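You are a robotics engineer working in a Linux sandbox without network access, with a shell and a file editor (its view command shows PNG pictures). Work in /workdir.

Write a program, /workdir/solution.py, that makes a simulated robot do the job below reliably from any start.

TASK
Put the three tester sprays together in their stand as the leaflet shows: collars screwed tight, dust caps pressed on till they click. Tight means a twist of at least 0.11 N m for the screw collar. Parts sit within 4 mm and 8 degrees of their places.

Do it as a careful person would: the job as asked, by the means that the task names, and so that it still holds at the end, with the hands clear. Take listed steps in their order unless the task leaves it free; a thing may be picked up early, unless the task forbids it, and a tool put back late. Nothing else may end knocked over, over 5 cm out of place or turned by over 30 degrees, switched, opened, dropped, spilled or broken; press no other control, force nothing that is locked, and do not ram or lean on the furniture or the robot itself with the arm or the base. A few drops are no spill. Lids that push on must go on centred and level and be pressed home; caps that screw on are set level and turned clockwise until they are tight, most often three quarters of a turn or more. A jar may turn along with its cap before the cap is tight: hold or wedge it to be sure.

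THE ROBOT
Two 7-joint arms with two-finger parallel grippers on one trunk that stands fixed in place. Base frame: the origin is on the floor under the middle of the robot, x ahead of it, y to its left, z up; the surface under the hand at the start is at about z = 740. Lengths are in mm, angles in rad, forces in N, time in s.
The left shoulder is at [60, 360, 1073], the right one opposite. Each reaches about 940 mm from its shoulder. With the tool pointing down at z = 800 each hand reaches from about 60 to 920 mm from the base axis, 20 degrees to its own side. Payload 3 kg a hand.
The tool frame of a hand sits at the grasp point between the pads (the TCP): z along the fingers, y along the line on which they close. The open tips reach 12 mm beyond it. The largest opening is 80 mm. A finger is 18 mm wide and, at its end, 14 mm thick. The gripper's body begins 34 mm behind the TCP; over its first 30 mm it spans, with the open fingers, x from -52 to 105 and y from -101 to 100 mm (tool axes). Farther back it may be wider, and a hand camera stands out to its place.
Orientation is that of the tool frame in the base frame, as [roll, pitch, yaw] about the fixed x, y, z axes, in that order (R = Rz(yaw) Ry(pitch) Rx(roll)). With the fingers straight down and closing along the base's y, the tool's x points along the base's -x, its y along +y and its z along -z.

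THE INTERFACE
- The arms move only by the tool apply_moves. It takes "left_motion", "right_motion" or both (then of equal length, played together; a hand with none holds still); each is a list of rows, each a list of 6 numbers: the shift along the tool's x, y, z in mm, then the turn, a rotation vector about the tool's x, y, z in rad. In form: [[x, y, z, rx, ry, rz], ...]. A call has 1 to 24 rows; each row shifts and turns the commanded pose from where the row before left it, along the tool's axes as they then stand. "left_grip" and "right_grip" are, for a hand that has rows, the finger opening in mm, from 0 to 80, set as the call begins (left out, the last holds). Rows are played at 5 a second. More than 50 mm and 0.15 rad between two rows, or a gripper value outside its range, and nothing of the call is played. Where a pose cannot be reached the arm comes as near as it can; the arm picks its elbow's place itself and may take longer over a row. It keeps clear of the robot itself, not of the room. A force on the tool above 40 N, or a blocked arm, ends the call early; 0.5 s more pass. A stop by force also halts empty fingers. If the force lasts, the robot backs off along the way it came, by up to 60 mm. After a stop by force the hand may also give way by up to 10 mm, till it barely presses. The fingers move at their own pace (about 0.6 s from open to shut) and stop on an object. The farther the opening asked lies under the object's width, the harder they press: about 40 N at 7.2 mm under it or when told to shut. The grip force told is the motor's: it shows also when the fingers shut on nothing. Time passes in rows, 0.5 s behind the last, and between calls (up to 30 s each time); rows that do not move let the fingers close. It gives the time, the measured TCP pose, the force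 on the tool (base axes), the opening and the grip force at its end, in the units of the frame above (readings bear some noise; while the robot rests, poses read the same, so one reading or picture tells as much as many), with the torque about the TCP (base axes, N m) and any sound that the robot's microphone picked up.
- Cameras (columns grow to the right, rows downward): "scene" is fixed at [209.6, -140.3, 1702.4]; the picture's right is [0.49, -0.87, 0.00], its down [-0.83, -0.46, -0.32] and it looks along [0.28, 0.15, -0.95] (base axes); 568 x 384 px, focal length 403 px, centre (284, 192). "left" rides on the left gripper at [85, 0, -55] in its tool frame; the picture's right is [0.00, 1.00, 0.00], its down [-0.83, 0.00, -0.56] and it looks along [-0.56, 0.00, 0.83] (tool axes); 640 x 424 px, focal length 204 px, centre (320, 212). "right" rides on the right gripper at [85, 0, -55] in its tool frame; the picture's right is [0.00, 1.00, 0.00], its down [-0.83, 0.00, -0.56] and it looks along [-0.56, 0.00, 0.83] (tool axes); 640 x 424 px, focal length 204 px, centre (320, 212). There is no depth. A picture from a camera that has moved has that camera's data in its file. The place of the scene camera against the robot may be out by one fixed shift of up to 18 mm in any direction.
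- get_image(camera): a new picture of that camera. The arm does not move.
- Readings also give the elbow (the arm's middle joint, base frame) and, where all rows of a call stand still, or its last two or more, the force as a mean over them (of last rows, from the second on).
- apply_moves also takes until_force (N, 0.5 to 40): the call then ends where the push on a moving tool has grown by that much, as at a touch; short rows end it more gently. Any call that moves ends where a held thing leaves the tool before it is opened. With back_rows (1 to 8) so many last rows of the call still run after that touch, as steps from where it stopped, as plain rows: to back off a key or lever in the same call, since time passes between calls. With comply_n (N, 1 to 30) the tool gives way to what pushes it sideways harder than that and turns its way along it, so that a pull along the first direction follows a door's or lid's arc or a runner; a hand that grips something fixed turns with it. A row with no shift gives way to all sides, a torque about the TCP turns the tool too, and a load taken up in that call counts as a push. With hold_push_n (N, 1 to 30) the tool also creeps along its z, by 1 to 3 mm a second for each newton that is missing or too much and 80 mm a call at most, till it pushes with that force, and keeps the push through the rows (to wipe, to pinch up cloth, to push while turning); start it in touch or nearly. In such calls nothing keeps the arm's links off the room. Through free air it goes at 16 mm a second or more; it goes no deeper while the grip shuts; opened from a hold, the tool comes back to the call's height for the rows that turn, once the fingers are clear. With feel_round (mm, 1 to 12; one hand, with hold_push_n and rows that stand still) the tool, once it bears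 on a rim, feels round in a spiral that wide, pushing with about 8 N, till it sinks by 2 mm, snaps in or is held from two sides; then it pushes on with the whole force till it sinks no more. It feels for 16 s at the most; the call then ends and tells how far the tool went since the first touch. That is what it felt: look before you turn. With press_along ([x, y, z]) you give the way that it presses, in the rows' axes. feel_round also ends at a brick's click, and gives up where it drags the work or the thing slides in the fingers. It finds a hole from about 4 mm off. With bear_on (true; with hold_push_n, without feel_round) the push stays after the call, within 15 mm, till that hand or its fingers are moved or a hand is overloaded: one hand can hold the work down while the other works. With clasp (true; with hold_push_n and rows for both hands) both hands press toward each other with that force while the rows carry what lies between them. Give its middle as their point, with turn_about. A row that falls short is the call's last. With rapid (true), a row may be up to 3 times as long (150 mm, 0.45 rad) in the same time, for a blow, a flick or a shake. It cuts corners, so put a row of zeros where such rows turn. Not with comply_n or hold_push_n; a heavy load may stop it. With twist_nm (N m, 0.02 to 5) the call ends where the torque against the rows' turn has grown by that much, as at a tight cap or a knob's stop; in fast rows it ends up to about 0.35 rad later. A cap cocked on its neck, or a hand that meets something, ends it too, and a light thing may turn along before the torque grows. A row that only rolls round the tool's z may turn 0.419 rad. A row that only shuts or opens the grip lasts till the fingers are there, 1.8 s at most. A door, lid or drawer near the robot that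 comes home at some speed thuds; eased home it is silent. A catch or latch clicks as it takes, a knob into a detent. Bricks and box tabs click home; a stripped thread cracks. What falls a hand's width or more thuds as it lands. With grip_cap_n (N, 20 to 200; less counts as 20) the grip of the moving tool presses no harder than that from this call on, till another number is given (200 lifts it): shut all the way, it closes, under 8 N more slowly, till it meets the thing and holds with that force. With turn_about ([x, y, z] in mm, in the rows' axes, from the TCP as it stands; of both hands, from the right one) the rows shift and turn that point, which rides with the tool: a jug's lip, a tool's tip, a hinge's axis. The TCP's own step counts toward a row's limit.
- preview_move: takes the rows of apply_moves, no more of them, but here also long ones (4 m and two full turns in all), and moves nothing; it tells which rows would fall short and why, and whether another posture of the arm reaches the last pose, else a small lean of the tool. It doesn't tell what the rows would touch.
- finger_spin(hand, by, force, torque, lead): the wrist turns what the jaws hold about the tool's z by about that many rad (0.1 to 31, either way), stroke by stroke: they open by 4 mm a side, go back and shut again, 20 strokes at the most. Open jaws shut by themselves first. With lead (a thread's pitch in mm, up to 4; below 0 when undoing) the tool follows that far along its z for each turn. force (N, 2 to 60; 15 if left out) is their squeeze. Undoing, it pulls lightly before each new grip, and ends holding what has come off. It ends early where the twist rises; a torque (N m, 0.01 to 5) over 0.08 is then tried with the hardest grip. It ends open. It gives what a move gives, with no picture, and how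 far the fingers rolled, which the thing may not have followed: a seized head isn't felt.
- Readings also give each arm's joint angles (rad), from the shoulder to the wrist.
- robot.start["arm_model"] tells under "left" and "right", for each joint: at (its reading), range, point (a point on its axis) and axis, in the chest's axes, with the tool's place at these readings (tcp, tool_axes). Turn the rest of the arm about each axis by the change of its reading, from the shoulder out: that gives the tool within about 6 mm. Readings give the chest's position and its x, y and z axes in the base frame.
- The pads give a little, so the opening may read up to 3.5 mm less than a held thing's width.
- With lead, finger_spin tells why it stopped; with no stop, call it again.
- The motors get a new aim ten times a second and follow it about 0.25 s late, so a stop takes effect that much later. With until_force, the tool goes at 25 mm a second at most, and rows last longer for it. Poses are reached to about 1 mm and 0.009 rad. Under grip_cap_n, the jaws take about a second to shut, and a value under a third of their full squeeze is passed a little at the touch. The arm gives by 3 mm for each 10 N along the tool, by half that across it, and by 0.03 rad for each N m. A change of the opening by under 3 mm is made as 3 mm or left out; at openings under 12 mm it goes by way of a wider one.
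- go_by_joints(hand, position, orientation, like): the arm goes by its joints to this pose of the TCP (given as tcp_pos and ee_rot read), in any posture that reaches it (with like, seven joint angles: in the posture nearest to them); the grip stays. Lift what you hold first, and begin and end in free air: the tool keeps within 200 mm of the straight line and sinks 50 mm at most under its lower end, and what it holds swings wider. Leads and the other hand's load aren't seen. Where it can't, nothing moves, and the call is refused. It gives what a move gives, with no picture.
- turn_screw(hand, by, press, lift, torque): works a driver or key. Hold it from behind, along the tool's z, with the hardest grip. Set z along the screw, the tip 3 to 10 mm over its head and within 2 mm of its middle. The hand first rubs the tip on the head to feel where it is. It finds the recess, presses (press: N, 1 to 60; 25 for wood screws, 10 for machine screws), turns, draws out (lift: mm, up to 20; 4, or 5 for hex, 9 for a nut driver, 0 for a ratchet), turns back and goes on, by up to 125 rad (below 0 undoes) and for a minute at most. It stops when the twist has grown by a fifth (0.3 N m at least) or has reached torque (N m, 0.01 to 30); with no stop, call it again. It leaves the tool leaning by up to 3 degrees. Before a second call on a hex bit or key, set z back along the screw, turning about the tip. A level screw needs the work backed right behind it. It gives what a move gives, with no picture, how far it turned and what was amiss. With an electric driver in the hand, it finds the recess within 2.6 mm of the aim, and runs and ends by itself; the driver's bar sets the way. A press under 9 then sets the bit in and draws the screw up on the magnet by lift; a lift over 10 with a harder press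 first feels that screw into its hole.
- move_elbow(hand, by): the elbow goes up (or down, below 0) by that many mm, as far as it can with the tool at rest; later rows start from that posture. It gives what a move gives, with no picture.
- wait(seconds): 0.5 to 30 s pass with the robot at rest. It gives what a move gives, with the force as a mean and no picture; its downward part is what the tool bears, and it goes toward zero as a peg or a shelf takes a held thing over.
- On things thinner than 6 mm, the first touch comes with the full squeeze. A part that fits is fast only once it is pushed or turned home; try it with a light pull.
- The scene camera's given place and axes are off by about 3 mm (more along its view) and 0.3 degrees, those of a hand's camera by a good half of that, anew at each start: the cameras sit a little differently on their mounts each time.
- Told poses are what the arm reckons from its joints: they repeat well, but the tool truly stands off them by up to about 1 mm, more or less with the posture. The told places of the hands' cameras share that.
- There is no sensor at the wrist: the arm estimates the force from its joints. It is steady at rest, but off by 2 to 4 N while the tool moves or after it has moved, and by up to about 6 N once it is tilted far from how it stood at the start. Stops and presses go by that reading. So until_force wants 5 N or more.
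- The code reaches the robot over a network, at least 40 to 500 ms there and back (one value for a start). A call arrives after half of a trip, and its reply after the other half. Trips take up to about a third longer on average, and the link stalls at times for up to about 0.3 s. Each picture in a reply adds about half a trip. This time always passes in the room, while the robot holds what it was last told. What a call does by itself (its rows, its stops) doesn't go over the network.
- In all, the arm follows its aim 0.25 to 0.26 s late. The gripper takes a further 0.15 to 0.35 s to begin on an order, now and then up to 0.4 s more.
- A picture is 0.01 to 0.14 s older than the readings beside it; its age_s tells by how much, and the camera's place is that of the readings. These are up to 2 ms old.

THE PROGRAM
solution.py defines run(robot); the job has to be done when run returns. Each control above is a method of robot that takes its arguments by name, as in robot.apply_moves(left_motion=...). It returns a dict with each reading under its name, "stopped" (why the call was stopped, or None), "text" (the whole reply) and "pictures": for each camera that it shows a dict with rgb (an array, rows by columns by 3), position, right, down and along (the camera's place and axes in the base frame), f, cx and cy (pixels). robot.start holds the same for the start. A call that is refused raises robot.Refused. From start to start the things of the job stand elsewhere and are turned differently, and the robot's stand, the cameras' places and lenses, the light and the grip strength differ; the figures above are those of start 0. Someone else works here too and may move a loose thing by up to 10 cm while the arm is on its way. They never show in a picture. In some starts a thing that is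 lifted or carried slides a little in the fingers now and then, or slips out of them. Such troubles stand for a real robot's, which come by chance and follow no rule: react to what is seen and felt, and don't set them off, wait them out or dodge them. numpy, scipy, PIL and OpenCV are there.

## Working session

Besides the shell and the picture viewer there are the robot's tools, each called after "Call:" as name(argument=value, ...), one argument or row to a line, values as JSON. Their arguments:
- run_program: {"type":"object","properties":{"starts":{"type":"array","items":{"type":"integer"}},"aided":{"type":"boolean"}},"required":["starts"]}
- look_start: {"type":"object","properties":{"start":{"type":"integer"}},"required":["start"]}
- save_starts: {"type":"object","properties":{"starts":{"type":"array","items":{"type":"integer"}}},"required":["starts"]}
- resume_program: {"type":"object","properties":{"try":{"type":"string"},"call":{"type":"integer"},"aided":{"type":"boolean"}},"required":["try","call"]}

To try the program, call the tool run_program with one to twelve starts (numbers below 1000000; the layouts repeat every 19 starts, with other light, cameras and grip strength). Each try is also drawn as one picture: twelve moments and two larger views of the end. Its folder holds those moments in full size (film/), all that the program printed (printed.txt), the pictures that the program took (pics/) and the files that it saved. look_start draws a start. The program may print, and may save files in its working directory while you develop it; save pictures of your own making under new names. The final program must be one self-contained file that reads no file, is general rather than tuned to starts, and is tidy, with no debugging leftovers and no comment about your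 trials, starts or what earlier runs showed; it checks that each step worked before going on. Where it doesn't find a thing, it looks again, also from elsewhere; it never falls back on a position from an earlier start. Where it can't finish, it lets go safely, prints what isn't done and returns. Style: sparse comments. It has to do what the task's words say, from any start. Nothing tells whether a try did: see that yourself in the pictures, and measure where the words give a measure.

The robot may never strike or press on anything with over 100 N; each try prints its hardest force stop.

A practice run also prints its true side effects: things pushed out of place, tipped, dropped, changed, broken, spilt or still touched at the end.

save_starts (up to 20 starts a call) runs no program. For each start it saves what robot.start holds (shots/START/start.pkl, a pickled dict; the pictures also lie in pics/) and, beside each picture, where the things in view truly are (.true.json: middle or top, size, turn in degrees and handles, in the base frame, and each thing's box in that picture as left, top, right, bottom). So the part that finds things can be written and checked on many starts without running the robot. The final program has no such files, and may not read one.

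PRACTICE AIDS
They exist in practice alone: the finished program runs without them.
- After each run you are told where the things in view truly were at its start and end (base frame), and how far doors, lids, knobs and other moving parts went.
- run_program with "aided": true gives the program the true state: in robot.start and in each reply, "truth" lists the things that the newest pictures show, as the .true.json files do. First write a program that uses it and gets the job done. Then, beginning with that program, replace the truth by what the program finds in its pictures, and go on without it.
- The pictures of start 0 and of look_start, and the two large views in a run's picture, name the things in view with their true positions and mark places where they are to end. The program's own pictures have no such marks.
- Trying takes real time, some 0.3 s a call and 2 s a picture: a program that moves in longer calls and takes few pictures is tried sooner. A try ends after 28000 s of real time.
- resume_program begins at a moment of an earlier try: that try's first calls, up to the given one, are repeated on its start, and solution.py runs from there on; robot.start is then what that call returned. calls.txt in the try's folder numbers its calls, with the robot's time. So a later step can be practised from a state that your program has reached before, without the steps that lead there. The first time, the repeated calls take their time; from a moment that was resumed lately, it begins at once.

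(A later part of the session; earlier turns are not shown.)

```bash
cd /workdir && cat src/b_vision.py src/c_search.py
```

```text
# ---------------------------------------------------------------- pictures

CONTRAST = {'purple': (0, -1, 1), 'green': (-0.7, 1, -0.3), 'orange': (1, 0, -1), 'teal': (-1, 0.5, 0.5),
            'yellow': (0.4, 0.6, -1), 'black': (-0.5, -0.3, -0.2), 'white': (0.2, 0.2, 0.6),
            'wood': (0.2, 0.7, -1), 'mouth': (-0.4, -0.4, -0.2)}


def tones_of(rgb):
    """Colour masks, after a white balance on the grey palm at the picture's foot and then on the table."""
    red, green, blue = np.moveaxis(np.log(cv2.GaussianBlur(rgb, (0, 0), 0.6) + 6), -1, 0)
    a, b, light = red - green, green - blue, rgb.max(-1)
    a -= np.median(a[-15:]) + 0.02
    b -= np.median(b[-15:])
    brown, level = (abs(a - 0.25) < 0.1) & (abs(b - a) < 0.1), 110.0
    if brown.sum() > 8000:
        a -= np.median(a[brown]) - 0.24
        b -= np.median(b[brown]) - 0.25
        level = np.median(light[brown])
    teal = (a < -0.33) & (abs(b + 0.05) < 0.17)
    black = ((light < 0.3 * level) | (light < 0.75 * level) & (abs(a + 0.02) < 0.13) & (abs(b) < 0.16)) & ~teal
    tones = {'purple': (a > 0.05) & (b < -0.25) & (light > 0.2 * level), 'green': (a < -0.22) & (b > 0.15),
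             'orange': (a > 0.31) & (b > 0.5), 'yellow': (a > -0.05) & (a < 0.3) & (b > 0.4 + a),
             'teal': teal, 'black': black, 'table': (a > 0.11) & (a < 0.42) & (abs(b - a) < 0.11) & ~black,
             'wood': (a > 0.08) & (a < 0.5) & (b > a + 0.1) & (b < a + 0.5),
             'mouth': light < 0.6 * cv2.dilate(light, np.ones((9, 9))),
             'white': (abs(a + 0.01) < 0.09) & (abs(b - 0.03) < 0.15) & (light > 0.8 * level)}
    return {name: mask.astype(np.float32) for name, mask in tones.items()}


def sample(image, pixels):
    pixels = np.clip(pixels - 0.5, -9, 9999).astype(np.float32)
    return cv2.remap(image, pixels, None, cv2.INTER_LINEAR, borderValue=0)


def camera_frame(picture):
    return np.array(picture['position'], float), np.array([picture[k] for k in ('right', 'down', 'along')], float).T


class View:
    """A hand camera's picture; mount is that camera's correction (shift and turn, tool axes)."""

    def __init__(self, picture, pos, axes, opening, mount, load=None):
        self.rgb = np.asarray(picture['rgb'], np.float32)
        self.tones = tones_of(self.rgb)
        self.focal, self.centre = picture['f'], np.array([picture['cx'], picture['cy']], float)
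        self.told_eye, self.told_axes = camera_frame(picture)
        self.hand = Thing('hand', pos, solids=hand_shape(opening), axes=axes)
        self.opening = opening
        self.remount(mount)
        self.carry(load)

    def carry(self, load):
        self.load, self.carried = load, [self.hand, load] if load else [self.hand]
        self.open = np.float32(~self.cover(self.carried, grow=3))

    def remount(self, mount):
        self.eye = self.told_eye + self.hand.axes @ mount[:3]
        self.axes = turn(self.hand.axes @ mount[3:]) @ self.told_axes

    def project(self, points):
        seen = (points - self.eye) @ self.axes
        depth = seen[..., 2:]
        return np.where(depth > 5, self.centre + self.focal * seen[..., :2] / depth.clip(min=5), -1e4)

    def ray(self, pixel):
        return self.axes @ np.append((pixel - self.centre) / self.focal, 1)

    def cover(self, things, grow=0, tone=None):
        mask = np.zeros(self.rgb.shape[:2], np.uint8)
        for thing in things:
            for solid in thing.solids:
                if tone is None or solid.tone == tone:
                    seen = (thing.world(solid.points) - self.eye) @ self.axes
                    if seen[:, 2].max() > 10:
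                        pixels = self.centre - 0.5 + self.focal * seen[:, :2] / seen[:, 2:].clip(min=10)
                        hull = cv2.convexHull(np.round(pixels * 8).astype(np.int32))
                        cv2.fillConvexPoly(mask, hull, 1, shift=3)
        if grow:
            mask = cv2.dilate(mask, cv2.getStructuringElement(cv2.MORPH_ELLIPSE, (2 * grow + 1,) * 2))
        return mask > 0

    def outline(self, thing, others):
        """Points of the thing's silhouette that should show, with their outward normals in the picture."""
        pieces = [(t, s) for t in dict.fromkeys([thing, *self.carried, *others]) for s in t.solids]
        found = []
        for solid in thing.solids:
            pixels = self.project(thing.world(solid.points))
            if solid.tone is None or pixels.min() < -3000:
                continue
            hull = cv2.convexHull(pixels.astype(np.float32), returnPoints=False)[:, 0]
            closed = np.append(hull, hull[0])
            steps = np.diff(pixels[closed], axis=0)
            run = np.append(0, np.cumsum(np.linalg.norm(steps, axis=1)))
            marks = np.arange(0.5, run[-1], max(1.5, run[-1] / 120))
            side = np.searchsorted(run, marks) - 1
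            share = ((marks - run[side]) / np.diff(run)[side])[:, None]
            points = solid.points[closed[side]] * (1 - share) + solid.points[closed[side + 1]] * share
            normals = steps[side] @ [[0, -1], [1, 0]] / np.diff(run)[side, None]
            spots = thing.world(points)
            margin = normals @ self.axes[:, :2].T * ((spots - self.eye) @ self.axes[:, 2:] * 2.5 / self.focal)
            at = self.project(spots)
            shows = (at > 4).all(1) & (at < np.array(self.rgb.shape[1::-1]) - 4).all(1)
            rays = spots - self.eye
            rays /= np.linalg.norm(rays, axis=1)[:, None]
            for owner, other in pieces:
                way = owner.world(other.middle) - self.eye
                if other is solid and owner is thing or \
                        not (way @ way - (rays @ way) ** 2 < (other.radius + 5) ** 2).any():
                    continue
                eye, outside = owner.local(self.eye), owner.local(spots + margin)
                beyond = eye + (outside - eye) * (4 if other.tone == solid.tone else 0.96)
                shows &= ~other.cuts(eye, beyond)
                shows &= ~other.cuts(eye, eye + (owner.local(spots - margin) - eye) * 0.96)
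            if shows.any():
                found.append((solid.tone, points[shows], normals[shows]))
        return found

    def edges(self, thing, outline, reach):
        """Seeks an outline in the picture: points found, normals, where their edges lie, number sought."""
        steps = np.arange(-reach - 2, reach + 2.1, 0.5)
        matched, total = [(np.zeros((0, 3)), np.zeros((0, 2)), np.zeros((0, 2)))], 0
        for tone, points, normals in outline:
            start = self.project(thing.world(points))
            path = start[:, None] + steps[:, None] * normals[:, None]
            level = cv2.GaussianBlur(sample(self.rgb, path) @ np.float32(CONTRAST[tone]), (5, 1), 1.0)
            inside = sample(self.tones[tone], path)
            fall = level[:, 3:-5] - level[:, 5:-3]
            fits = np.maximum(inside[:, :-8], inside[:, 2:-6]) * (1.2 - inside[:, 8:])
            peak = (fall >= level[:, 2:-6] - level[:, 4:-4]) & (fall > level[:, 4:-4] - level[:, 6:-2])
            merit = fall * fits * peak * np.exp(-0.5 * (steps[4:-4] / reach) ** 2)
            best, rows = merit.argmax(1) + 4, np.arange(len(points))
            before, top, after = (level[rows, best + k - 1] - level[rows, best + k + 1] for k in (-1, 0, 1))
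            shift = steps[best] + 0.25 * (after - before) / np.maximum(2 * top - before - after, 1e-6)
            good = merit.max(1) > 2.5
            matched.append((points[good], normals[good], (start + shift[:, None] * normals)[good]))
            total += len(points)
        points, normals, pixels = (np.vstack(part) for part in zip(*matched))
        return points, normals, pixels, total

    def presence(self, thing, others):
        """How many of the thing's outline points should show, and the share of them with its colour inside."""
        depths = np.array([[[2.5]], [[5.0]]])
        votes = [sample(self.tones[tone], self.project(thing.world(points)) - depths * normals).max(0)
                 for tone, points, normals in self.outline(thing, others)]
        votes = np.concatenate(votes or [[]])
        return len(votes), votes.sum() / max(len(votes), 1)


# Outline points that match, their share of those that should, and that share in the last picture alone.
Match = collections.namedtuple('Match', 'points share latest')


def misfit(view, thing, edges):
    points, normals, pixels, _ = edges
    return ((view.project(thing.world(points)) - pixels) * normals).sum(1)


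def fit(thing, views, others, moves, reaches=(7, 4, 2.5, 2.5), about=(0, 0, 0)):
    """Lays the thing's outline on the pictures. moves: rows of (shift, turn), each scaled to its likely size."""
    moves = np.array(moves, float)
    axes, pivot = thing.axes, thing.world(about)
    amounts = np.zeros(len(moves))

    def put(amounts):
        move = amounts @ moves
        thing.axes = turn(move[3:]) @ axes
        thing.pos = pivot + move[:3] - thing.axes @ about

    def residuals(amounts):
        put(amounts)
        return np.concatenate([misfit(v, thing, e) for v, e in zip(views, edges)] + [amounts * 0.7])

    for reach in reaches:
        edges = [view.edges(thing, view.outline(thing, others), reach) for view in views]
        amounts = least_squares(residuals, amounts, loss='soft_l1' if reach > 3 else 'cauchy', f_scale=0.7,
                                max_nfev=15).x
        put(amounts)
    close = [int((abs(misfit(v, thing, e)) < 1.2).sum()) for v, e in zip(views, edges)]
    sought = [e[3] for e in edges]
    return Match(sum(close), sum(close) / max(1, sum(sought)), (close[-1] + 4) / (sought[-1] + 4))


def shifts(*vectors):
    return [np.r_[v, 0, 0, 0] for v in vectors]


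def turns(*vectors):
    return [np.r_[0, 0, 0, v] for v in vectors]


SLIDE = shifts((20, 0, 0), (0, 20, 0))
SWIVEL = SLIDE + turns((0, 0, 0.4))
TUMBLE = SWIVEL + shifts(8 * UP) + turns((0.2, 0, 0), (0, 0.2, 0))


def sideways(view):
    """The moves that a single picture shows well."""
    return shifts(8 * view.hand.axes[:, 1], 1.5 * UP) + turns(0.05 * UP)


PAD_FACE = (9.0, 1.0, 9.27, -4.55, 10.05)


def calibrate(views):
    """Finds how a camera truly sits from the near faces of its hand's pads; None if they don't show."""
    x, inner, outer, back, tip = PAD_FACE
    likely = np.array([1.6] * 3 + [0.0023] * 3)

    def pad_outline(view):
        found = []
        for side in (-1, 1):
            corners = np.array([(x, side * (view.opening / 2 + y), z)
                                for y, z in ((outer, back), (outer, tip), (inner, tip))])
            pixels = view.project(view.hand.world(corners))
            for a, b, count in ((0, 1, 14), (1, 2, 9)):
                normal = (pixels[b] - pixels[a]) @ [[0, -1], [1, 0]]
                normal *= np.sign(normal @ (pixels[1] - pixels.mean(0))) / norm(normal)
                points = corners[a] + np.linspace(0.2, 0.8, count)[:, None] * (corners[b] - corners[a])
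                found.append(('black', points, np.tile(normal, (count, 1))))
        return found

    def residuals(amounts):
        for view in views:
            view.remount(amounts * likely)
        return np.concatenate([misfit(v, v.hand, e) for v, e in zip(views, edges)] + [amounts * 0.5])

    amounts = np.zeros(6)
    for reach in (10, 7, 4, 2.5, 2.5):
        edges = [view.edges(view.hand, pad_outline(view), reach) for view in views]
        amounts = least_squares(residuals, amounts, loss='soft_l1' if reach > 3 else 'cauchy', f_scale=0.5).x
        close = (abs(residuals(amounts)) < 0.8).sum() / sum(e[3] for e in edges)
    return amounts * likely if close > 0.6 else None


# ---------------------------------------------------------------- finding things

def spots(xs, ys):
    return np.array(list(itertools.product(xs, ys)), float)


def circle(radius, count=8):
    return ring(radius, 0, count=count)[:, :2]


def round_pattern(tone, height, radius):
    return [(tone, height, circle(7, 6), 1), (tone, height, circle(radius + 16), -1.5),
            ('table', 0, circle(radius + 24), 0.3)]


# Where each kind shows which colour: (colour, height over the table, places, weight).
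PATTERNS = {
    **{tone: [(tone, 8, circle(8, 4), 0.5), (tone, 88, circle(10, 6), 0.6), (tone, 108, circle(6, 4), 0.4),
              (tone, 100, circle(48), -1), (tone, 0, circle(50), -1.3), ('table', 0, circle(55), 0.3)]
       for tone in COLOURS},
    'cap': round_pattern('teal', 17, 13.5),
    'collar': round_pattern('black', 10, 15.6),
    'pump': [('white', 138, circle(3, 4), 1), ('white', 124, circle(7, 6), 0.7), ('wood', 122, circle(19), 0.7)],
    'stand': [('black', 22, spots((-106, -50, -28, 28, 50, 106), (0, 25)), 0.6),
              ('black', 22, spots((-90, -66, -12, 12, 66, 90), (-8, 33)), 0.6),
              ('black', 13, spots(range(-80, 81, 40), (-32, -23)), 0.5),
              ('yellow', 10, spots(range(-105, 106, 30), (-44,)), 0.7),
              ('white', 10, spots((-104, 104), (-34, -24)), 0.3),
              ('table', 0, spots(range(-90, 91, 45), (-60, 75)), 0.3)],
    'pump holder': [('white', 138, spots((-2, 2), (-48, 0, 48)), 0.7), ('white', 124, spots((-6, 6), (-48, 0, 48)), 0.5),
                    ('wood', 122, spots((-14, 0, 14), (-72, -24, 24, 72)), 1),
                    ('wood', 122, spots((-36, 36), (-60, 0, 60)), -0.3)],
    'sign': [('yellow', 41, spots(range(-84, 85, 14), (0,)), 1), ('yellow', 18, spots((-82, -72, 72, 82), (0,)), 0.4),
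             ('yellow', 30, spots((-102, 102), (0,)), -0.4), ('yellow', 30, spots(range(-80, 81, 40), (-30, 30)), -0.4),
             ('wood', 10, spots((-50, 0, 50), (-15, 15)), 0.3)],
    'leaflet': [('white', 10, spots(range(-200, 201, 20), (4,)), 1), ('white', 90, spots(range(-200, 201, 25), (34,)), 0.5),
                ('table', 0, spots(range(-200, 201, 20), (-10,)), 1), ('white', 10, spots((-230, -220, 220, 230), (4,)), -0.5)],
}
TURNS = {'stand': np.radians(np.arange(0, 360, 3)), 'pump holder': np.radians(np.arange(0, 180, 5)),
         'sign': np.radians(np.arange(0, 180, 2)), 'leaflet': np.radians(np.arange(-130, -49, 2))}
BENCH = ((240, 1100), (-480, 520))


def candidates(kind, views, known, area=BENCH, count=6):
    """The places where the kind's colour pattern suits the pictures best: (score, x, y, yaw)."""
    pattern = PATTERNS[kind]
    cell = 5.0 if kind == 'leaflet' else 3.0
    pad = int(max(np.linalg.norm(places, axis=1).max() for _, _, places, _ in pattern) / cell) + 2
    xs, ys = (np.arange(low - pad * cell, high + pad * cell, cell) for low, high in area)
    grid = np.stack(np.meshgrid(xs, ys, [TABLE], indexing='ij'), -1)[:, :, 0]
    clear = [view.open * ~view.cover(known, grow=2) for view in views]
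    layers = []
    for tone, height, places, weight in pattern:
        pixels = [view.project(grid + height * UP) for view in views]
        votes = sum(sample((2 * v.tones[tone] - 1 if weight > 0 else v.tones[tone]) * c, p)
                    for v, c, p in zip(views, clear, pixels))
        seen = sum(sample(c, p) for c, p in zip(clear, pixels))
        layers.append((places, votes / (seen + 0.3) * np.float32(weight / len(places))))
    rows, columns = len(xs) - 2 * pad, len(ys) - 2 * pad
    best, yaws = np.full((rows, columns), -9.0), np.zeros((rows, columns))
    for yaw in TURNS.get(kind, [0.0]):
        score = np.zeros((rows, columns), np.float32)
        for places, layer in layers:
            for i, j in np.round(places @ spin(yaw)[:2, :2].T / cell).astype(int) + pad:
                score += layer[i:i + rows, j:j + columns]
        yaws[score > best] = yaw
        best = np.maximum(best, score)
    best = cv2.GaussianBlur(best, (0, 0), 0.7) / sum(max(entry[3], 0) for entry in pattern)
    found, apart = [], 300 if kind == 'leaflet' else 27
    for _ in range(count):
        i, j = np.unravel_index(best.argmax(), best.shape)
        found.append((best[i, j], xs[i + pad], ys[j + pad], yaws[i, j]))
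        best[np.hypot(*np.ogrid[-i:rows - i, -j:columns - j]) * cell < apart] = -9
    return found


def moves_of(thing):
    return TUMBLE if thing.fallen else SLIDE if thing.kind in ('cap', 'collar', 'pump') else SWIVEL


def search(kind, count, views, known, area=BENCH):
    """Up to count things of the kind that the pictures show, besides those known."""
    found = []
    for score, x, y, yaw in candidates(kind, views, known, area, count + 2):
        if score < 0.3:
            break
        if kind == 'leaflet':
            found += [(score, Thing(kind, (x, y, TABLE), yaw))] * int(score > 0.5)
            continue
        for start in np.radians((0, 45, 90, 135)) if kind in COLOURS else [yaw]:
            thing = Thing(kind, (x, y, TABLE + 10 * (kind == 'sign')), start)
            match = fit(thing, views, known, moves_of(thing), (10, 7, 4, 2.5, 2.5))
            if match.points > 30 and match.share > 0.35:
                found.append((score + match.share, thing))
    best = []
    for _, thing in sorted(found, key=lambda entry: -entry[0]):
        if len(best) < count and all(norm(thing.pos - other.pos) > 24 for other in best):
            best.append(thing)
    return best


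def find_clutter(views, known):
    """Points on all that is neither bare table nor known: small patches are low things, wide ones flat or floor."""
    cells = np.stack(np.meshgrid(np.arange(200, 1000, 6.0), np.arange(-480, 620, 6.0), [TABLE], indexing='ij'), -1)[:, :, 0]
    bare = seen = 0
    for view in views:
        clear, pixels = view.open * ~view.cover(known, grow=4), view.project(cells)
        bare, seen = bare + sample(view.tones['table'] * clear, pixels), seen + sample(clear, pixels)
    taken = cv2.morphologyEx(np.uint8((seen > 0.5) & (bare < 0.3 * seen)), cv2.MORPH_OPEN, np.ones((4, 4)))
    _, patches, sizes, _ = cv2.connectedComponentsWithStats(taken)
    cells[..., 2] += np.where(sizes[patches, cv2.CC_STAT_AREA] > 1000, -3, 19)
    return cells[(taken > 0) & (np.indices(taken.shape).sum(0) % 2 == 0)]
```

```bash
cd /workdir && cat src/d_arm.py src/e_plan.py
```

```text
# ---------------------------------------------------------------- arms

class Trouble(Exception):
    """Something went wrong that a new look and another try may mend."""


class Pose:
    """The tool pointing down, headed along yaw (not wrapped) and pitched about the line on which it closes."""

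    def __init__(self, pos, yaw=0.0, pitch=0.0):
        self.pos, self.yaw, self.pitch = np.array(pos, float), yaw, pitch
        c, s = math.cos(pitch), math.sin(pitch)
        self.axes = spin(yaw) @ np.array([[-c, 0, s], [0, 1, 0], [-s, 0, -c]])

    def shifted(self, by):
        return Pose(self.pos + by, self.yaw, self.pitch)

    def at_height(self, z):
        return self.shifted((z - self.pos[2]) * UP)

    def steps_to(self, other, length, angle):
        swing = math.hypot(other.yaw - self.yaw, other.pitch - self.pitch)
        n = math.ceil(max(norm(other.pos - self.pos) / length, swing / angle) - 1e-6)
        return [Pose(self.pos + k * (other.pos - self.pos), self.yaw + k * (other.yaw - self.yaw),
                     self.pitch + k * (other.pitch - self.pitch)) for k in np.arange(1, n + 1) / max(n, 1)]


class Grasp:
    """How a thing sits in the hand: its foot in tool axes, the pitch that sets it upright, its yaw less the hand's."""

    def __init__(self, thing, pos, axes, seen=None):
        seen = seen or thing
        self.thing, self.foot = thing, (seen.pos - pos) @ axes
        inside = axes.T @ seen.axes
        self.pitch = math.atan2(-inside[0, 2], -inside[2, 2])
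        level = Pose(pos, 0, self.pitch).axes @ inside
        self.twist = math.atan2(level[1, 0], level[0, 0])

    def pose_for(self, foot, yaw):
        pose = Pose(foot, yaw, self.pitch)
        return pose.shifted(-pose.axes @ self.foot)

    def load_at(self, pos, axes):
        inside = Pose(pos, 0, self.pitch).axes.T @ spin(self.twist)
        return Thing(self.thing.kind, pos + axes @ self.foot, axes=axes @ inside)


UPPER_ARM, FOREARM, WRIST_BACK, WRIST_SIDE, FOREARM_KINK = 326.6, 392.8, 207.0, 88.0, 0.212


def rows_between(pos, axes, poses):
    rows = []
    for pose in poses:
        rows.append([*((pose.pos - pos) @ axes), *Rotation.from_matrix(axes.T @ pose.axes).as_rotvec()])
        pos, axes = pose.pos, pose.axes
    return [[float(value) for value in row] for row in rows]


class Arm:
    def __init__(self, robot, side):
        self.robot, self.side, self.sign = robot, side, 1 if side == 'left' else -1
        model = robot.start['arm_model'][side]
        self.shoulder = np.array(robot.start['chest position']) + model['point'][1]
        roll_sign = np.sign(model['axis'][6][2])
        self.roll_range = sorted(roll_sign * np.array(model['range'][6]))
        self.mount, self.grasp, self.parked, self.clicks = np.zeros(6), None, False, 0
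        self.read(robot.start)
        eye, axes = camera_frame(robot.start['pictures'][side])
        self.tool_from_camera = (self.pos - eye) @ axes, axes.T @ self.axes
        self.aim = Pose(self.pos, self.bearing(self.pos) + roll_sign * model['at'][6])
        self.resync()

    def read(self, reply):
        self.pos = np.array(reply[self.side + '_tcp_pos'], float)
        self.axes = Rotation.from_euler('xyz', reply[self.side + '_ee_rot']).as_matrix()
        self.opening = reply[self.side + '_opening']
        self.torque = reply[self.side + '_moment'][2]

    def listen(self, reply):
        self.clicks += bool(re.search('heard.*(snap|click)', reply.get('text', '')))

    @property
    def pose(self):
        yaw = self.aim.yaw + wrap(heading(self.axes[:, 1]) - self.aim.yaw)
        return Pose(self.pos, yaw, math.atan2(self.axes[:, 2] @ spin(yaw)[:, 0], -self.axes[2, 2]))

    def resync(self):
        self.aim, self.aim_axes = self.pose, self.axes

    def bearing(self, pos):
        return math.atan2(*(pos - self.shoulder)[1::-1])

    def posture(self, pose):
        """With the elbow up: wrist, forearm's direction, room to full stretch (mm) and to the roll's ends (rad)."""
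        z = pose.axes[:, 2]
        wrist = back = pose.pos - WRIST_BACK * z
        for _ in range(4):
            way = wrist - self.shoulder
            span = norm(way)
            bend = math.acos(np.clip((span ** 2 + FOREARM ** 2 - UPPER_ARM ** 2) / (2 * span * FOREARM), -1, 1))
            slope = math.asin(way[2] / span) - bend - FOREARM_KINK
            forearm = spin(self.bearing(wrist)) @ [math.cos(slope), 0, math.sin(slope)]
            outward = forearm - (forearm @ z) * z
            outward /= norm(outward)
            wrist = back - WRIST_SIDE * outward
        plain = pose.yaw - self.bearing(pose.pos)
        roll = plain + wrap(math.atan2(-outward @ pose.axes[:, 1], -outward @ pose.axes[:, 0]) - plain)
        slack = UPPER_ARM + FOREARM - norm(wrist - self.shoulder)
        return wrist, forearm, slack, min(roll - self.roll_range[0], self.roll_range[1] - roll)

    def reaches(self, pose, spare=6.0):
        _, _, slack, roll_room = self.posture(pose)
        return slack > spare and roll_room > 0.12

    def swings(self, start, end):
        """Whether the arm reaches all poses on the way between two, a little higher up."""
        return all(self.reaches(pose.shifted(50 * UP), 0) for pose in start.steps_to(end, 80, 0.3))

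    def follow(self, poses, rest=0, grip=None, **options):
        """Plays the poses as rows; returns why they were stopped, if they were."""
        if grip is not None:
            options[self.side + '_grip'] = float(np.clip(grip, 0, 80))
        poses = poses + [(poses or [self.aim])[-1]] * rest or [self.aim]
        for first in range(0, len(poses), 24):
            path = [self.aim, *poses[first:first + 24]]
            rows = rows_between(self.aim.pos, self.aim_axes, path[1:])
            reply = self.robot.apply_moves(**{self.side + '_motion': rows}, **options)
            self.read(reply)
            self.listen(reply)
            stopped = reply['stopped']
            self.aim = self.nearest_on(path) if stopped else path[-1]
            self.aim_axes = self.aim.axes
            if stopped:
                if 'measured one' in stopped:
                    self.resync()
                return stopped
        return None

    def nearest_on(self, path):
        fine = [path[0]] + [pose for a, b in zip(path, path[1:]) for pose in a.steps_to(b, 0.2, 0.004)]
        return min(fine, key=lambda pose: norm(pose.pos - self.pos) + 100 * norm(pose.axes - self.axes))

    def move(self, *corners, stride=45.0, rest=0, grip=None):
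        """Goes through free air, from corner to corner."""
        poses, last = [], self.aim
        for corner in corners:
            steps = last.steps_to(corner, stride, 0.14)
            poses += [last] * bool(poses and steps) + steps
            last = corner
        stopped = self.follow(poses, rest, grip)
        if stopped:
            raise Trouble(f'the {self.side} arm was stopped: {stopped}')
        missed = norm(self.pos - self.aim.pos)
        if rest and missed > 2:
            self.resync()
            if missed > 15:
                raise Trouble(f'the {self.side} arm fell short')

    def roll(self, yaw):
        """Turns the upright tool about itself."""
        if self.follow(self.aim.steps_to(Pose(self.aim.pos, yaw), 1, 0.4), rest=1):
            raise Trouble(f'the {self.side} hand was stopped while turning')

    def trim(self, goal, foot=(0, 0, 0), within=0.5):
        """Nudges the hand until the point foot (tool axes) stands as it would in the goal pose."""
        for share in (1, 0.6):
            off = goal.pos + goal.axes @ foot - self.pos - self.axes @ foot
            swing = goal.yaw - self.pose.yaw
            if norm(off * [1, 1, 0.3]) < within and abs(swing) + abs(goal.pitch - self.aim.pitch) < within / 80:
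                return
            self.move(Pose(self.aim.pos + share * off, self.aim.yaw + share * swing, goal.pitch), stride=15, rest=1)

    def lower(self, by, force, gentle=0.0):
        """Goes straight down, the last part slowly, until the push has grown by force; tells whether it has."""
        slow = self.aim.shifted(-max(by - gentle, 0) * UP)
        poses = self.aim.steps_to(slow, max(5.0, by / 10), 1) + slow.steps_to(self.aim.shifted(-by * UP), 2.5, 1)
        stopped = self.follow(poses, until_force=force)
        if stopped and 'as much as was asked' not in stopped:
            raise Trouble(f'the {self.side} arm was stopped: {stopped}')
        return bool(stopped)

    def holds(self):
        return PARTS[self.grasp.thing.kind].fills(self.opening, self.grasp.twist)

        self.follow([], grip=opening)

    def look(self):
        reply = self.robot.get_image(camera=self.side)
        self.listen(reply)
        picture = reply['pictures'][self.side]
        (eye, axes), (shift, swing) = camera_frame(picture), self.tool_from_camera
        self.pos, self.axes = eye + axes @ shift, axes @ swing
        load = self.grasp and self.grasp.load_at(self.pos, self.axes)
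        return View(picture, self.pos, self.axes, self.opening, self.mount, load)


# ---------------------------------------------------------------- planning

def boxes(*rows):
    """Rounded boxes from rows of (x range, y range, z range, rounding)."""
    spans = np.array([row[:3] for row in rows], float)
    rounding = np.array([row[3] for row in rows], float)
    return spans.mean(2), abs(spans[..., 1] - spans[..., 0]) / 2 - rounding[:, None], rounding


def box_gaps(points, shape):
    middles, halves, rounding = shape
    if not len(points):
        return np.full(len(middles), 99.0)
    outside = abs(points[:, None] - middles) - halves
    return (np.linalg.norm(outside.clip(min=0), axis=-1) + outside.max(-1).clip(max=0)).min(0) - rounding


@functools.lru_cache(None)
def hand_boxes(opening):
    fingers = [((-9.5, 9.5), (side * opening / 2, side * (opening / 2 + thick)), zs, 0)
               for side in (-1, 1) for thick, zs in ((14.3, (-5, 12)), (20, (-14, -5)), (26, (-34, -14)))]
    return boxes(*fingers, ((-21, 21), (-104, 104), (-80, -34), 4), ((-32, 32), (-104, 104), (-110, -70), 8),
                 ((-53, -20), (-17, 17), (-81, -45), 0), ((76, 111), (-17, 17), (-84, -46), 4),
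                 ((20, 85), (-8, 8), (-105, -62), 0), ((-32, 32), (-94, 82), (-158, -108), 10),
                 ((-47, 47), (-47, 47), (-270, -108), 28))


FINGER_BOXES = 6


def gaps(arm, pose, opening, cloud):
    """How far each part of the hand and the forearm stays from the cloud and from the table."""
    middles, halves, rounding = shape = hand_boxes(round(opening))
    near = (cloud - pose.pos) @ pose.axes
    near = near[(abs(near - [28, 0, -128]) < [110, 130, 166]).all(1)]
    floor = pose.pos[2] + middles @ pose.axes[2] - halves @ abs(pose.axes[2]) - rounding - TABLE
    floor[:FINGER_BOXES] = 99
    wrist, forearm, _, _ = arm.posture(pose)
    balls = wrist - np.outer([-45, 0, 60, 120, 180], forearm)
    tall = cloud[cloud[:, 2] > balls[:, 2].min() - 90]
    arm_gap = np.linalg.norm(tall[:, None] - balls, axis=-1).min(initial=200) - 56
    return np.r_[np.minimum(box_gaps(near, shape), floor), min(arm_gap, balls[:, 2].min() - 62 - TABLE)]


def load_gap(load, cloud):
    near = load.local(cloud)
    shape = boxes(*[(*zip(s.points.min(0), s.points.max(0)), 0) for s in load.solids])
    return box_gaps(near[(abs(near) < 170).all(1)], shape).min()


def crowding(gap):
    return 10 * ((1 - gap.clip(max=20) / 20) ** 3).sum()


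class Part:
    """How one kind of part is handled. Heights are over its foot.

    stroke: how far over its seat its foot starts; play: how far off the seat's height it may come to rest;
    slack: how far off centre it still goes in."""

    def __init__(self, height, grasp, widths, symmetry, stroke, play, slack, pitches):
        self.height, self.grasp, self.widths, self.symmetry = height, grasp, widths, symmetry
        self.stroke, self.play, self.slack, self.pitches = stroke, play, slack, pitches

    def width(self, twist):
        return self.widths[round(twist / (math.pi / 2)) % len(self.widths)]

    def fills(self, opening, twist):
        return abs(opening - self.width(twist)) < min(4, self.width(twist) / 2)


LEANS = (0, 10, -10, 20, -20, 28, -28)
STEEP_LEANS = LEANS + (-40, -50)
PARTS = {**{tone: Part(118, 88, (36, 50), math.pi, 36, 12, 2.0, LEANS) for tone in COLOURS},
         'pump': Part(138, 128, (14,), 2 * math.pi, 120, 13, 3.0, LEANS),
         'collar': Part(24, 14, (31,), None, 45, 2.5, 0.75, (0,)),
         'cap': Part(32, 22, (27,), None, 34, 3, 0.85, (0,)),
         'sign': Part(34, 37, (4, 180), math.pi, 18, 4.8, 1.7, (-72, -66, -60)),
         'pump holder': Part(138, 114, (156, 40), math.pi, 20, 4, 3.0, (0, 10, -10))}
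SIGN_END = 89.0
EASY = 14.0

Plan = collections.namedtuple('Plan', 'cost arm thing goal pick place')


def grasp_pose(thing, yaw, pitch):
    pos = thing.world(PARTS[thing.kind].grasp * UP)
    pos[2] = max(pos[2], TABLE + 12.4 * math.cos(pitch) + 9.5 * abs(math.sin(pitch)) + 1.6)
    return Pose(pos + spin(yaw) @ [SIGN_END, 0, 0] * (thing.kind == 'sign'), yaw, pitch)


def open_width(kind, twist):
    return PARTS[kind].width(twist) + (14 if kind == 'sign' else 22)


def free_width(kind, twist):
    return PARTS[kind].width(twist) + (6 if kind == 'sign' else 9)


def rate_poses(arm, thing, pitch, cloud, placing=False):
    """The poses in which the arm can hold the thing where it is, with their costs."""
    kind, part = thing.kind, PARTS[thing.kind]
    count, slant = (4, 0.4) if part.symmetry == math.pi else (36, 0.1)
    cloud = cloud[np.linalg.norm(cloud[:, :2] - thing.pos[:2], axis=1) < 420]
    lift = max(part.stroke + 20, TABLE + 70 - thing.pos[2]) if placing or not thing.fallen else 100
    rated = []
    for twist, laps in itertools.product(np.arange(count) * 2 * math.pi / count, (-1, 0, 1)):
        line = thing.axes @ spin(twist)[:, 1]
        pose = grasp_pose(thing, heading(line) + 2 * math.pi * laps, pitch)
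        facing = pose.yaw - arm.bearing(thing.pos)
        top = pose.shifted(lift * UP)
        if abs(line[2]) > slant or abs(facing) > 3.8 or part.width(twist) > 60 or \
                not (arm.reaches(pose) and arm.reaches(top)):
            continue
        gap = gaps(arm, pose, (free_width if placing else open_width)(kind, twist), cloud)
        if placing and kind == 'sign':
            gap[:FINGER_BOXES] += 8
        if gap[:FINGER_BOXES].min() > 1.5 and gap[FINGER_BOXES:].min() > 3.5:
            stretch = max(0, 60 - arm.posture(top)[2])
            rated.append((crowding(gap) + 0.8 * abs(facing) + 0.06 * stretch, pose))
    return rated


def rate_pitches(grasp):
    """The pitches at which a load can be set down, with their costs.

    A fallen collar or cap need not be quite upright, as it rights itself; at worst it is laid on its side."""
    thing = grasp.thing
    if not thing.fallen or PARTS[thing.kind].symmetry:
        return [(0, round(grasp.pitch, 3))] * (-1.45 < grasp.pitch < 0.9)
    rated = []
    for pitch in np.radians((-60, -50, -35, -20, 0, 20, 28)):
        tilt = abs(wrap(pitch - grasp.pitch))
        if tilt < (0.6 if thing.kind == 'collar' else 0.4):
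            rated.append((10 * tilt, pitch))
        elif abs(tilt - math.pi / 2) < 0.37 and -0.9 < pitch < 0.4:
            rated.append((40, pitch))
    return rated


def turned_right(goal, yaw):
    symmetry = PARTS[goal.kind].symmetry
    matters = goal.seated and symmetry or goal.kind == 'pump holder'
    return not matters or abs(wrap(yaw - goal.yaw, symmetry if goal.seated else 2 * math.pi)) < 0.1


def wrong_turn_cost(goal, yaw):
    """A pump's nozzle should face the front if it can; other parts must fit their seats."""
    return 0 if turned_right(goal, yaw) else 12 if goal.kind == 'pump' else math.inf


class Scene:
    """What is known to stand on the table."""

    def __init__(self, arms):
        self.arms, self.things, self.clutter = arms, [], np.zeros((0, 3))

    def all(self, *kinds):
        return [thing for thing in self.things if thing.kind in kinds]

    def loose(self, *kinds):
        return [thing for thing in self.all(*kinds) if not thing.seated]

    def one(self, kind):
        return self.all(kind)[0]

    def riders(self, thing):
        return [other for other in self.things if other.base is thing]

    def relocate(self, thing, to):
        for rider in self.riders(thing):
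            rider.pos, rider.axes = to.world(thing.local(rider.pos)), to.axes @ thing.axes.T @ rider.axes
        thing.pos, thing.axes = to.pos, to.axes

    def cloud(self, without=(), extra=()):
        return np.vstack([self.clutter] + [t.skin() for t in [*self.things, *extra] if t not in without])

    def stack(self, place):
        return [t for t in self.things if t.seated and norm(t.pos[:2] - place[:2]) < 12]

    def seat(self, kind, index):
        """The part as it is to stand in its place."""
        stand = self.one('stand')
        place = stand.world(SLOT if kind == 'sign' else POCKETS[index] + SEAT_HEIGHTS.get(kind, 0) * UP)
        goal = Thing(kind, place, stand.yaw)
        goal.base, goal.index = stand, index
        return goal

    def open_seats(self, kind):
        """The seats that are ready for a part of the kind."""
        if kind in COLOURS or kind == 'sign':
            return [self.seat(kind, COLOURS.index(kind) if kind in COLOURS else 0)]
        seats = [self.seat(kind, index) for index in range(3)] if kind in SEAT_HEIGHTS else []
        return [seat for seat in seats if len(self.stack(seat.pos)) == 1 + list(SEAT_HEIGHTS).index(kind)]

    def settle(self, thing):
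        """Notes it if the thing stands in a seat."""
        for seat in self.open_seats(thing.kind):
            if norm((thing.pos - seat.pos) * [1, 1, 0.4]) < 5:
                for under in self.stack(seat.pos):
                    under.solids = [solid for solid in under.solids if solid.tone != 'mouth']
                thing.base, thing.index = seat.base, seat.index

    def sprays(self):
        return [self.seat(kind, index) for index, tone in enumerate(COLOURS) for kind in (tone, 'collar', 'cap')]

    def plan(self, thing, goal, pitches=None, without=()):
        """The best arm and poses to take the thing to the goal, or None."""
        pitches, best = pitches or (STEEP_LEANS if thing.fallen else PARTS[thing.kind].pitches), None
        without = [thing, *self.riders(thing), *without]
        here, there = self.cloud(without), self.cloud(without + self.stack(goal.pos))
        places = functools.lru_cache(None)(lambda arm, pitch: rate_poses(arm, goal, pitch, there, placing=True))
        for pitch, arm in itertools.product(pitches, self.arms):
            base = 0.2 * abs(pitch - pitches[0]) + 3 * (pitch != pitches[0]) + 1.5 * arm.parked
            if best and base > best.cost:
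                continue
            options = []
            for pick_cost, pick in rate_poses(arm, thing, math.radians(pitch), here):
                grasp = Grasp(thing, pick.pos, pick.axes)
                options += [(base + pick_cost + lean_cost + place_cost + 0.3 * abs(place.yaw - pick.yaw)
                             + wrong_turn_cost(goal, place.yaw + grasp.twist), pick, place)
                            for lean_cost, lean in rate_pitches(grasp) for place_cost, place in places(arm, lean)]
            for cost, pick, place in sorted(options, key=lambda option: option[0])[:30]:
                if cost < (best.cost if best else math.inf) and arm.swings(pick, place):
                    best = Plan(cost, arm, thing, goal, pick, place)
        return best

    def plan_place(self, arm, goal):
        """The best yaw at which the arm can bring what it holds to the goal, or None."""
        grasp = arm.grasp
        cloud = self.cloud([grasp.thing, *self.riders(grasp.thing), *self.stack(goal.pos)])
        rated = [(cost + wrong_turn_cost(goal, pose.yaw + grasp.twist) + 0.3 * abs(pose.yaw - arm.aim.yaw)
                  + 30 * (not arm.swings(arm.aim.shifted(-30 * UP), pose)), pose.yaw)
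                 for cost, pose in rate_poses(arm, goal, grasp.pitch, cloud, placing=True)]
        cost, yaw = min(rated, default=(math.inf, None))
        return yaw if cost < math.inf else None

    def free_turn(self, arm, pose, opening):
        """The widest span of yaws about the pose through which the hand can turn: (lowest, highest)."""
        cloud = self.cloud(self.stack(pose.pos))
        cloud = cloud[np.linalg.norm(cloud - pose.pos, axis=1) < 300]
        ends = []
        for step in (-0.1, 0.1):
            turned = Pose(pose.pos, pose.yaw + step)
            while arm.posture(turned)[3] > 0.25 and gaps(arm, turned, opening, cloud).min() > 3:
                turned = Pose(pose.pos, turned.yaw + step)
            ends.append(turned.yaw - step)
        return ends

    def awkward(self, thing):
        """Whether the thing will be hard to take from straight above once the sprays stand."""
        cloud = self.cloud([thing, *self.loose(*COLOURS)], self.sprays())
        return all(cost > EASY for arm in self.arms for cost, _ in rate_poses(arm, thing, 0, cloud))

    def free_spots(self, thing, count):
        """The thing as it could stand on bare table near the robot, best first."""
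        places = spots(range(300, 640, 15), range(-390, 391, 15))
        cloud = self.cloud([thing], self.sprays())
        low, tall = (cKDTree(part[:, :2]).query(places)[0] for part in (cloud, cloud[cloud[:, 2] > TABLE + 48]))
        room = np.minimum(low, tall - 45)
        merit = np.where(room > 42, room.clip(max=70), -np.inf) - 0.05 * np.linalg.norm(places - [520, 0], axis=1)
        found = []
        while len(found) < count and merit.max() > -np.inf:
            place = places[merit.argmax()]
            found.append(Thing(thing.kind, [*place, TABLE], heading(thing.axes[:, 1])))
            merit[np.linalg.norm(places - place, axis=1) < 100] = -np.inf
        return found

    def plan_aside(self, thing, without=()):
        """A plan that takes the thing from a tight or distant place to one from which it reaches its seat."""
        bottle = thing.kind in COLOURS
        seat = self.seat(thing.kind, COLOURS.index(thing.kind) if bottle else 1)
        for spot in self.free_spots(thing, 6):
            onward = self.plan(spot, seat, without=[thing])
            if onward and onward.cost < EASY:
                plan = self.plan(thing, spot, LEANS if bottle else STEEP_LEANS, without)
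                if plan or abs(spot.pos[1]) < 150:
                    return plan
        return None

    def plan_room(self, thing):
        """A plan that sets the pump holder down where it no longer keeps the hand from the thing, or None."""
        holder = self.one('pump holder')
        along = [holder, *self.riders(holder)]
        freed = norm(thing.pos - holder.pos) < 220 and self.plan_aside(thing, along)
        if not freed or freed.cost > 2 * EASY:
            return None
        others = self.cloud(along, [freed.goal])
        for shift in sorted(spots(range(-300, 121, 20), range(-440, 201, 20)), key=norm):
            spot = holder.copy(holder.pos + [*shift, 0])
            if norm(spot.pos - freed.goal.pos) < 190 or load_gap(spot, others) < 12:
                continue
            filled = np.vstack([spot.skin(), spot.skin() + 30 * UP])
            if gaps(freed.arm, freed.pick, 55, filled).min() > 14:
                plan = self.plan(holder, spot)
                if plan and plan.cost < 2 * EASY:
                    return plan
        return None

    def plan_push(self, home):
        """An arm and two poses that push the sign's holder just far enough from the sprays to take the sign."""
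        sign, holder, stand = self.one('sign'), self.one('sign holder'), self.one('stand')
        cloud = self.cloud([sign, holder])
        ahead = sign.yaw + math.pi / 2 + math.pi * (sign.local(stand.pos)[1] < 0)
        options = itertools.product(range(0, 45, 4), np.radians(range(-24, 25, 6)))
        for shift, swing in sorted(options, key=lambda option: option[0] + 80 * abs(option[1])):
            moved = sign.copy(sign.pos - spin(ahead) @ [shift, 0, 0], sign.yaw + swing)
            under = holder.copy(holder.pos + moved.pos - sign.pos, holder.yaw + swing)
            if norm(under.pos - home.pos) > 40 or abs(wrap(under.yaw - home.yaw, math.pi)) > 0.43 or \
                    shift < 45 * abs(swing) or load_gap(under, cloud) < 4:
                continue
            plan = self.plan(moved, self.seat('sign', 0), (-72,), [sign, holder])
            if not plan or plan.cost > 17:
                continue
            for pitch, arm in itertools.product(np.radians((0, 10, 20, 28)), self.arms):
                yaw = wrap(ahead)
                tip = Pose((0, 0, 0), yaw, pitch).axes @ [9.5, 0, 12]
                start = Pose(holder.pos + spin(yaw) @ [14, 0, 0] + 13 * UP - tip, yaw, pitch)
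                end = Pose(under.pos + spin(yaw + swing) @ ([8, 0, 13] - tip @ spin(yaw)), yaw + swing, pitch)
                if all(arm.reaches(pose) and gaps(arm, pose, 60, cloud)[FINGER_BOXES:].min() > 6 for pose in (start, end)):
                    return arm, start, end
        return None
```

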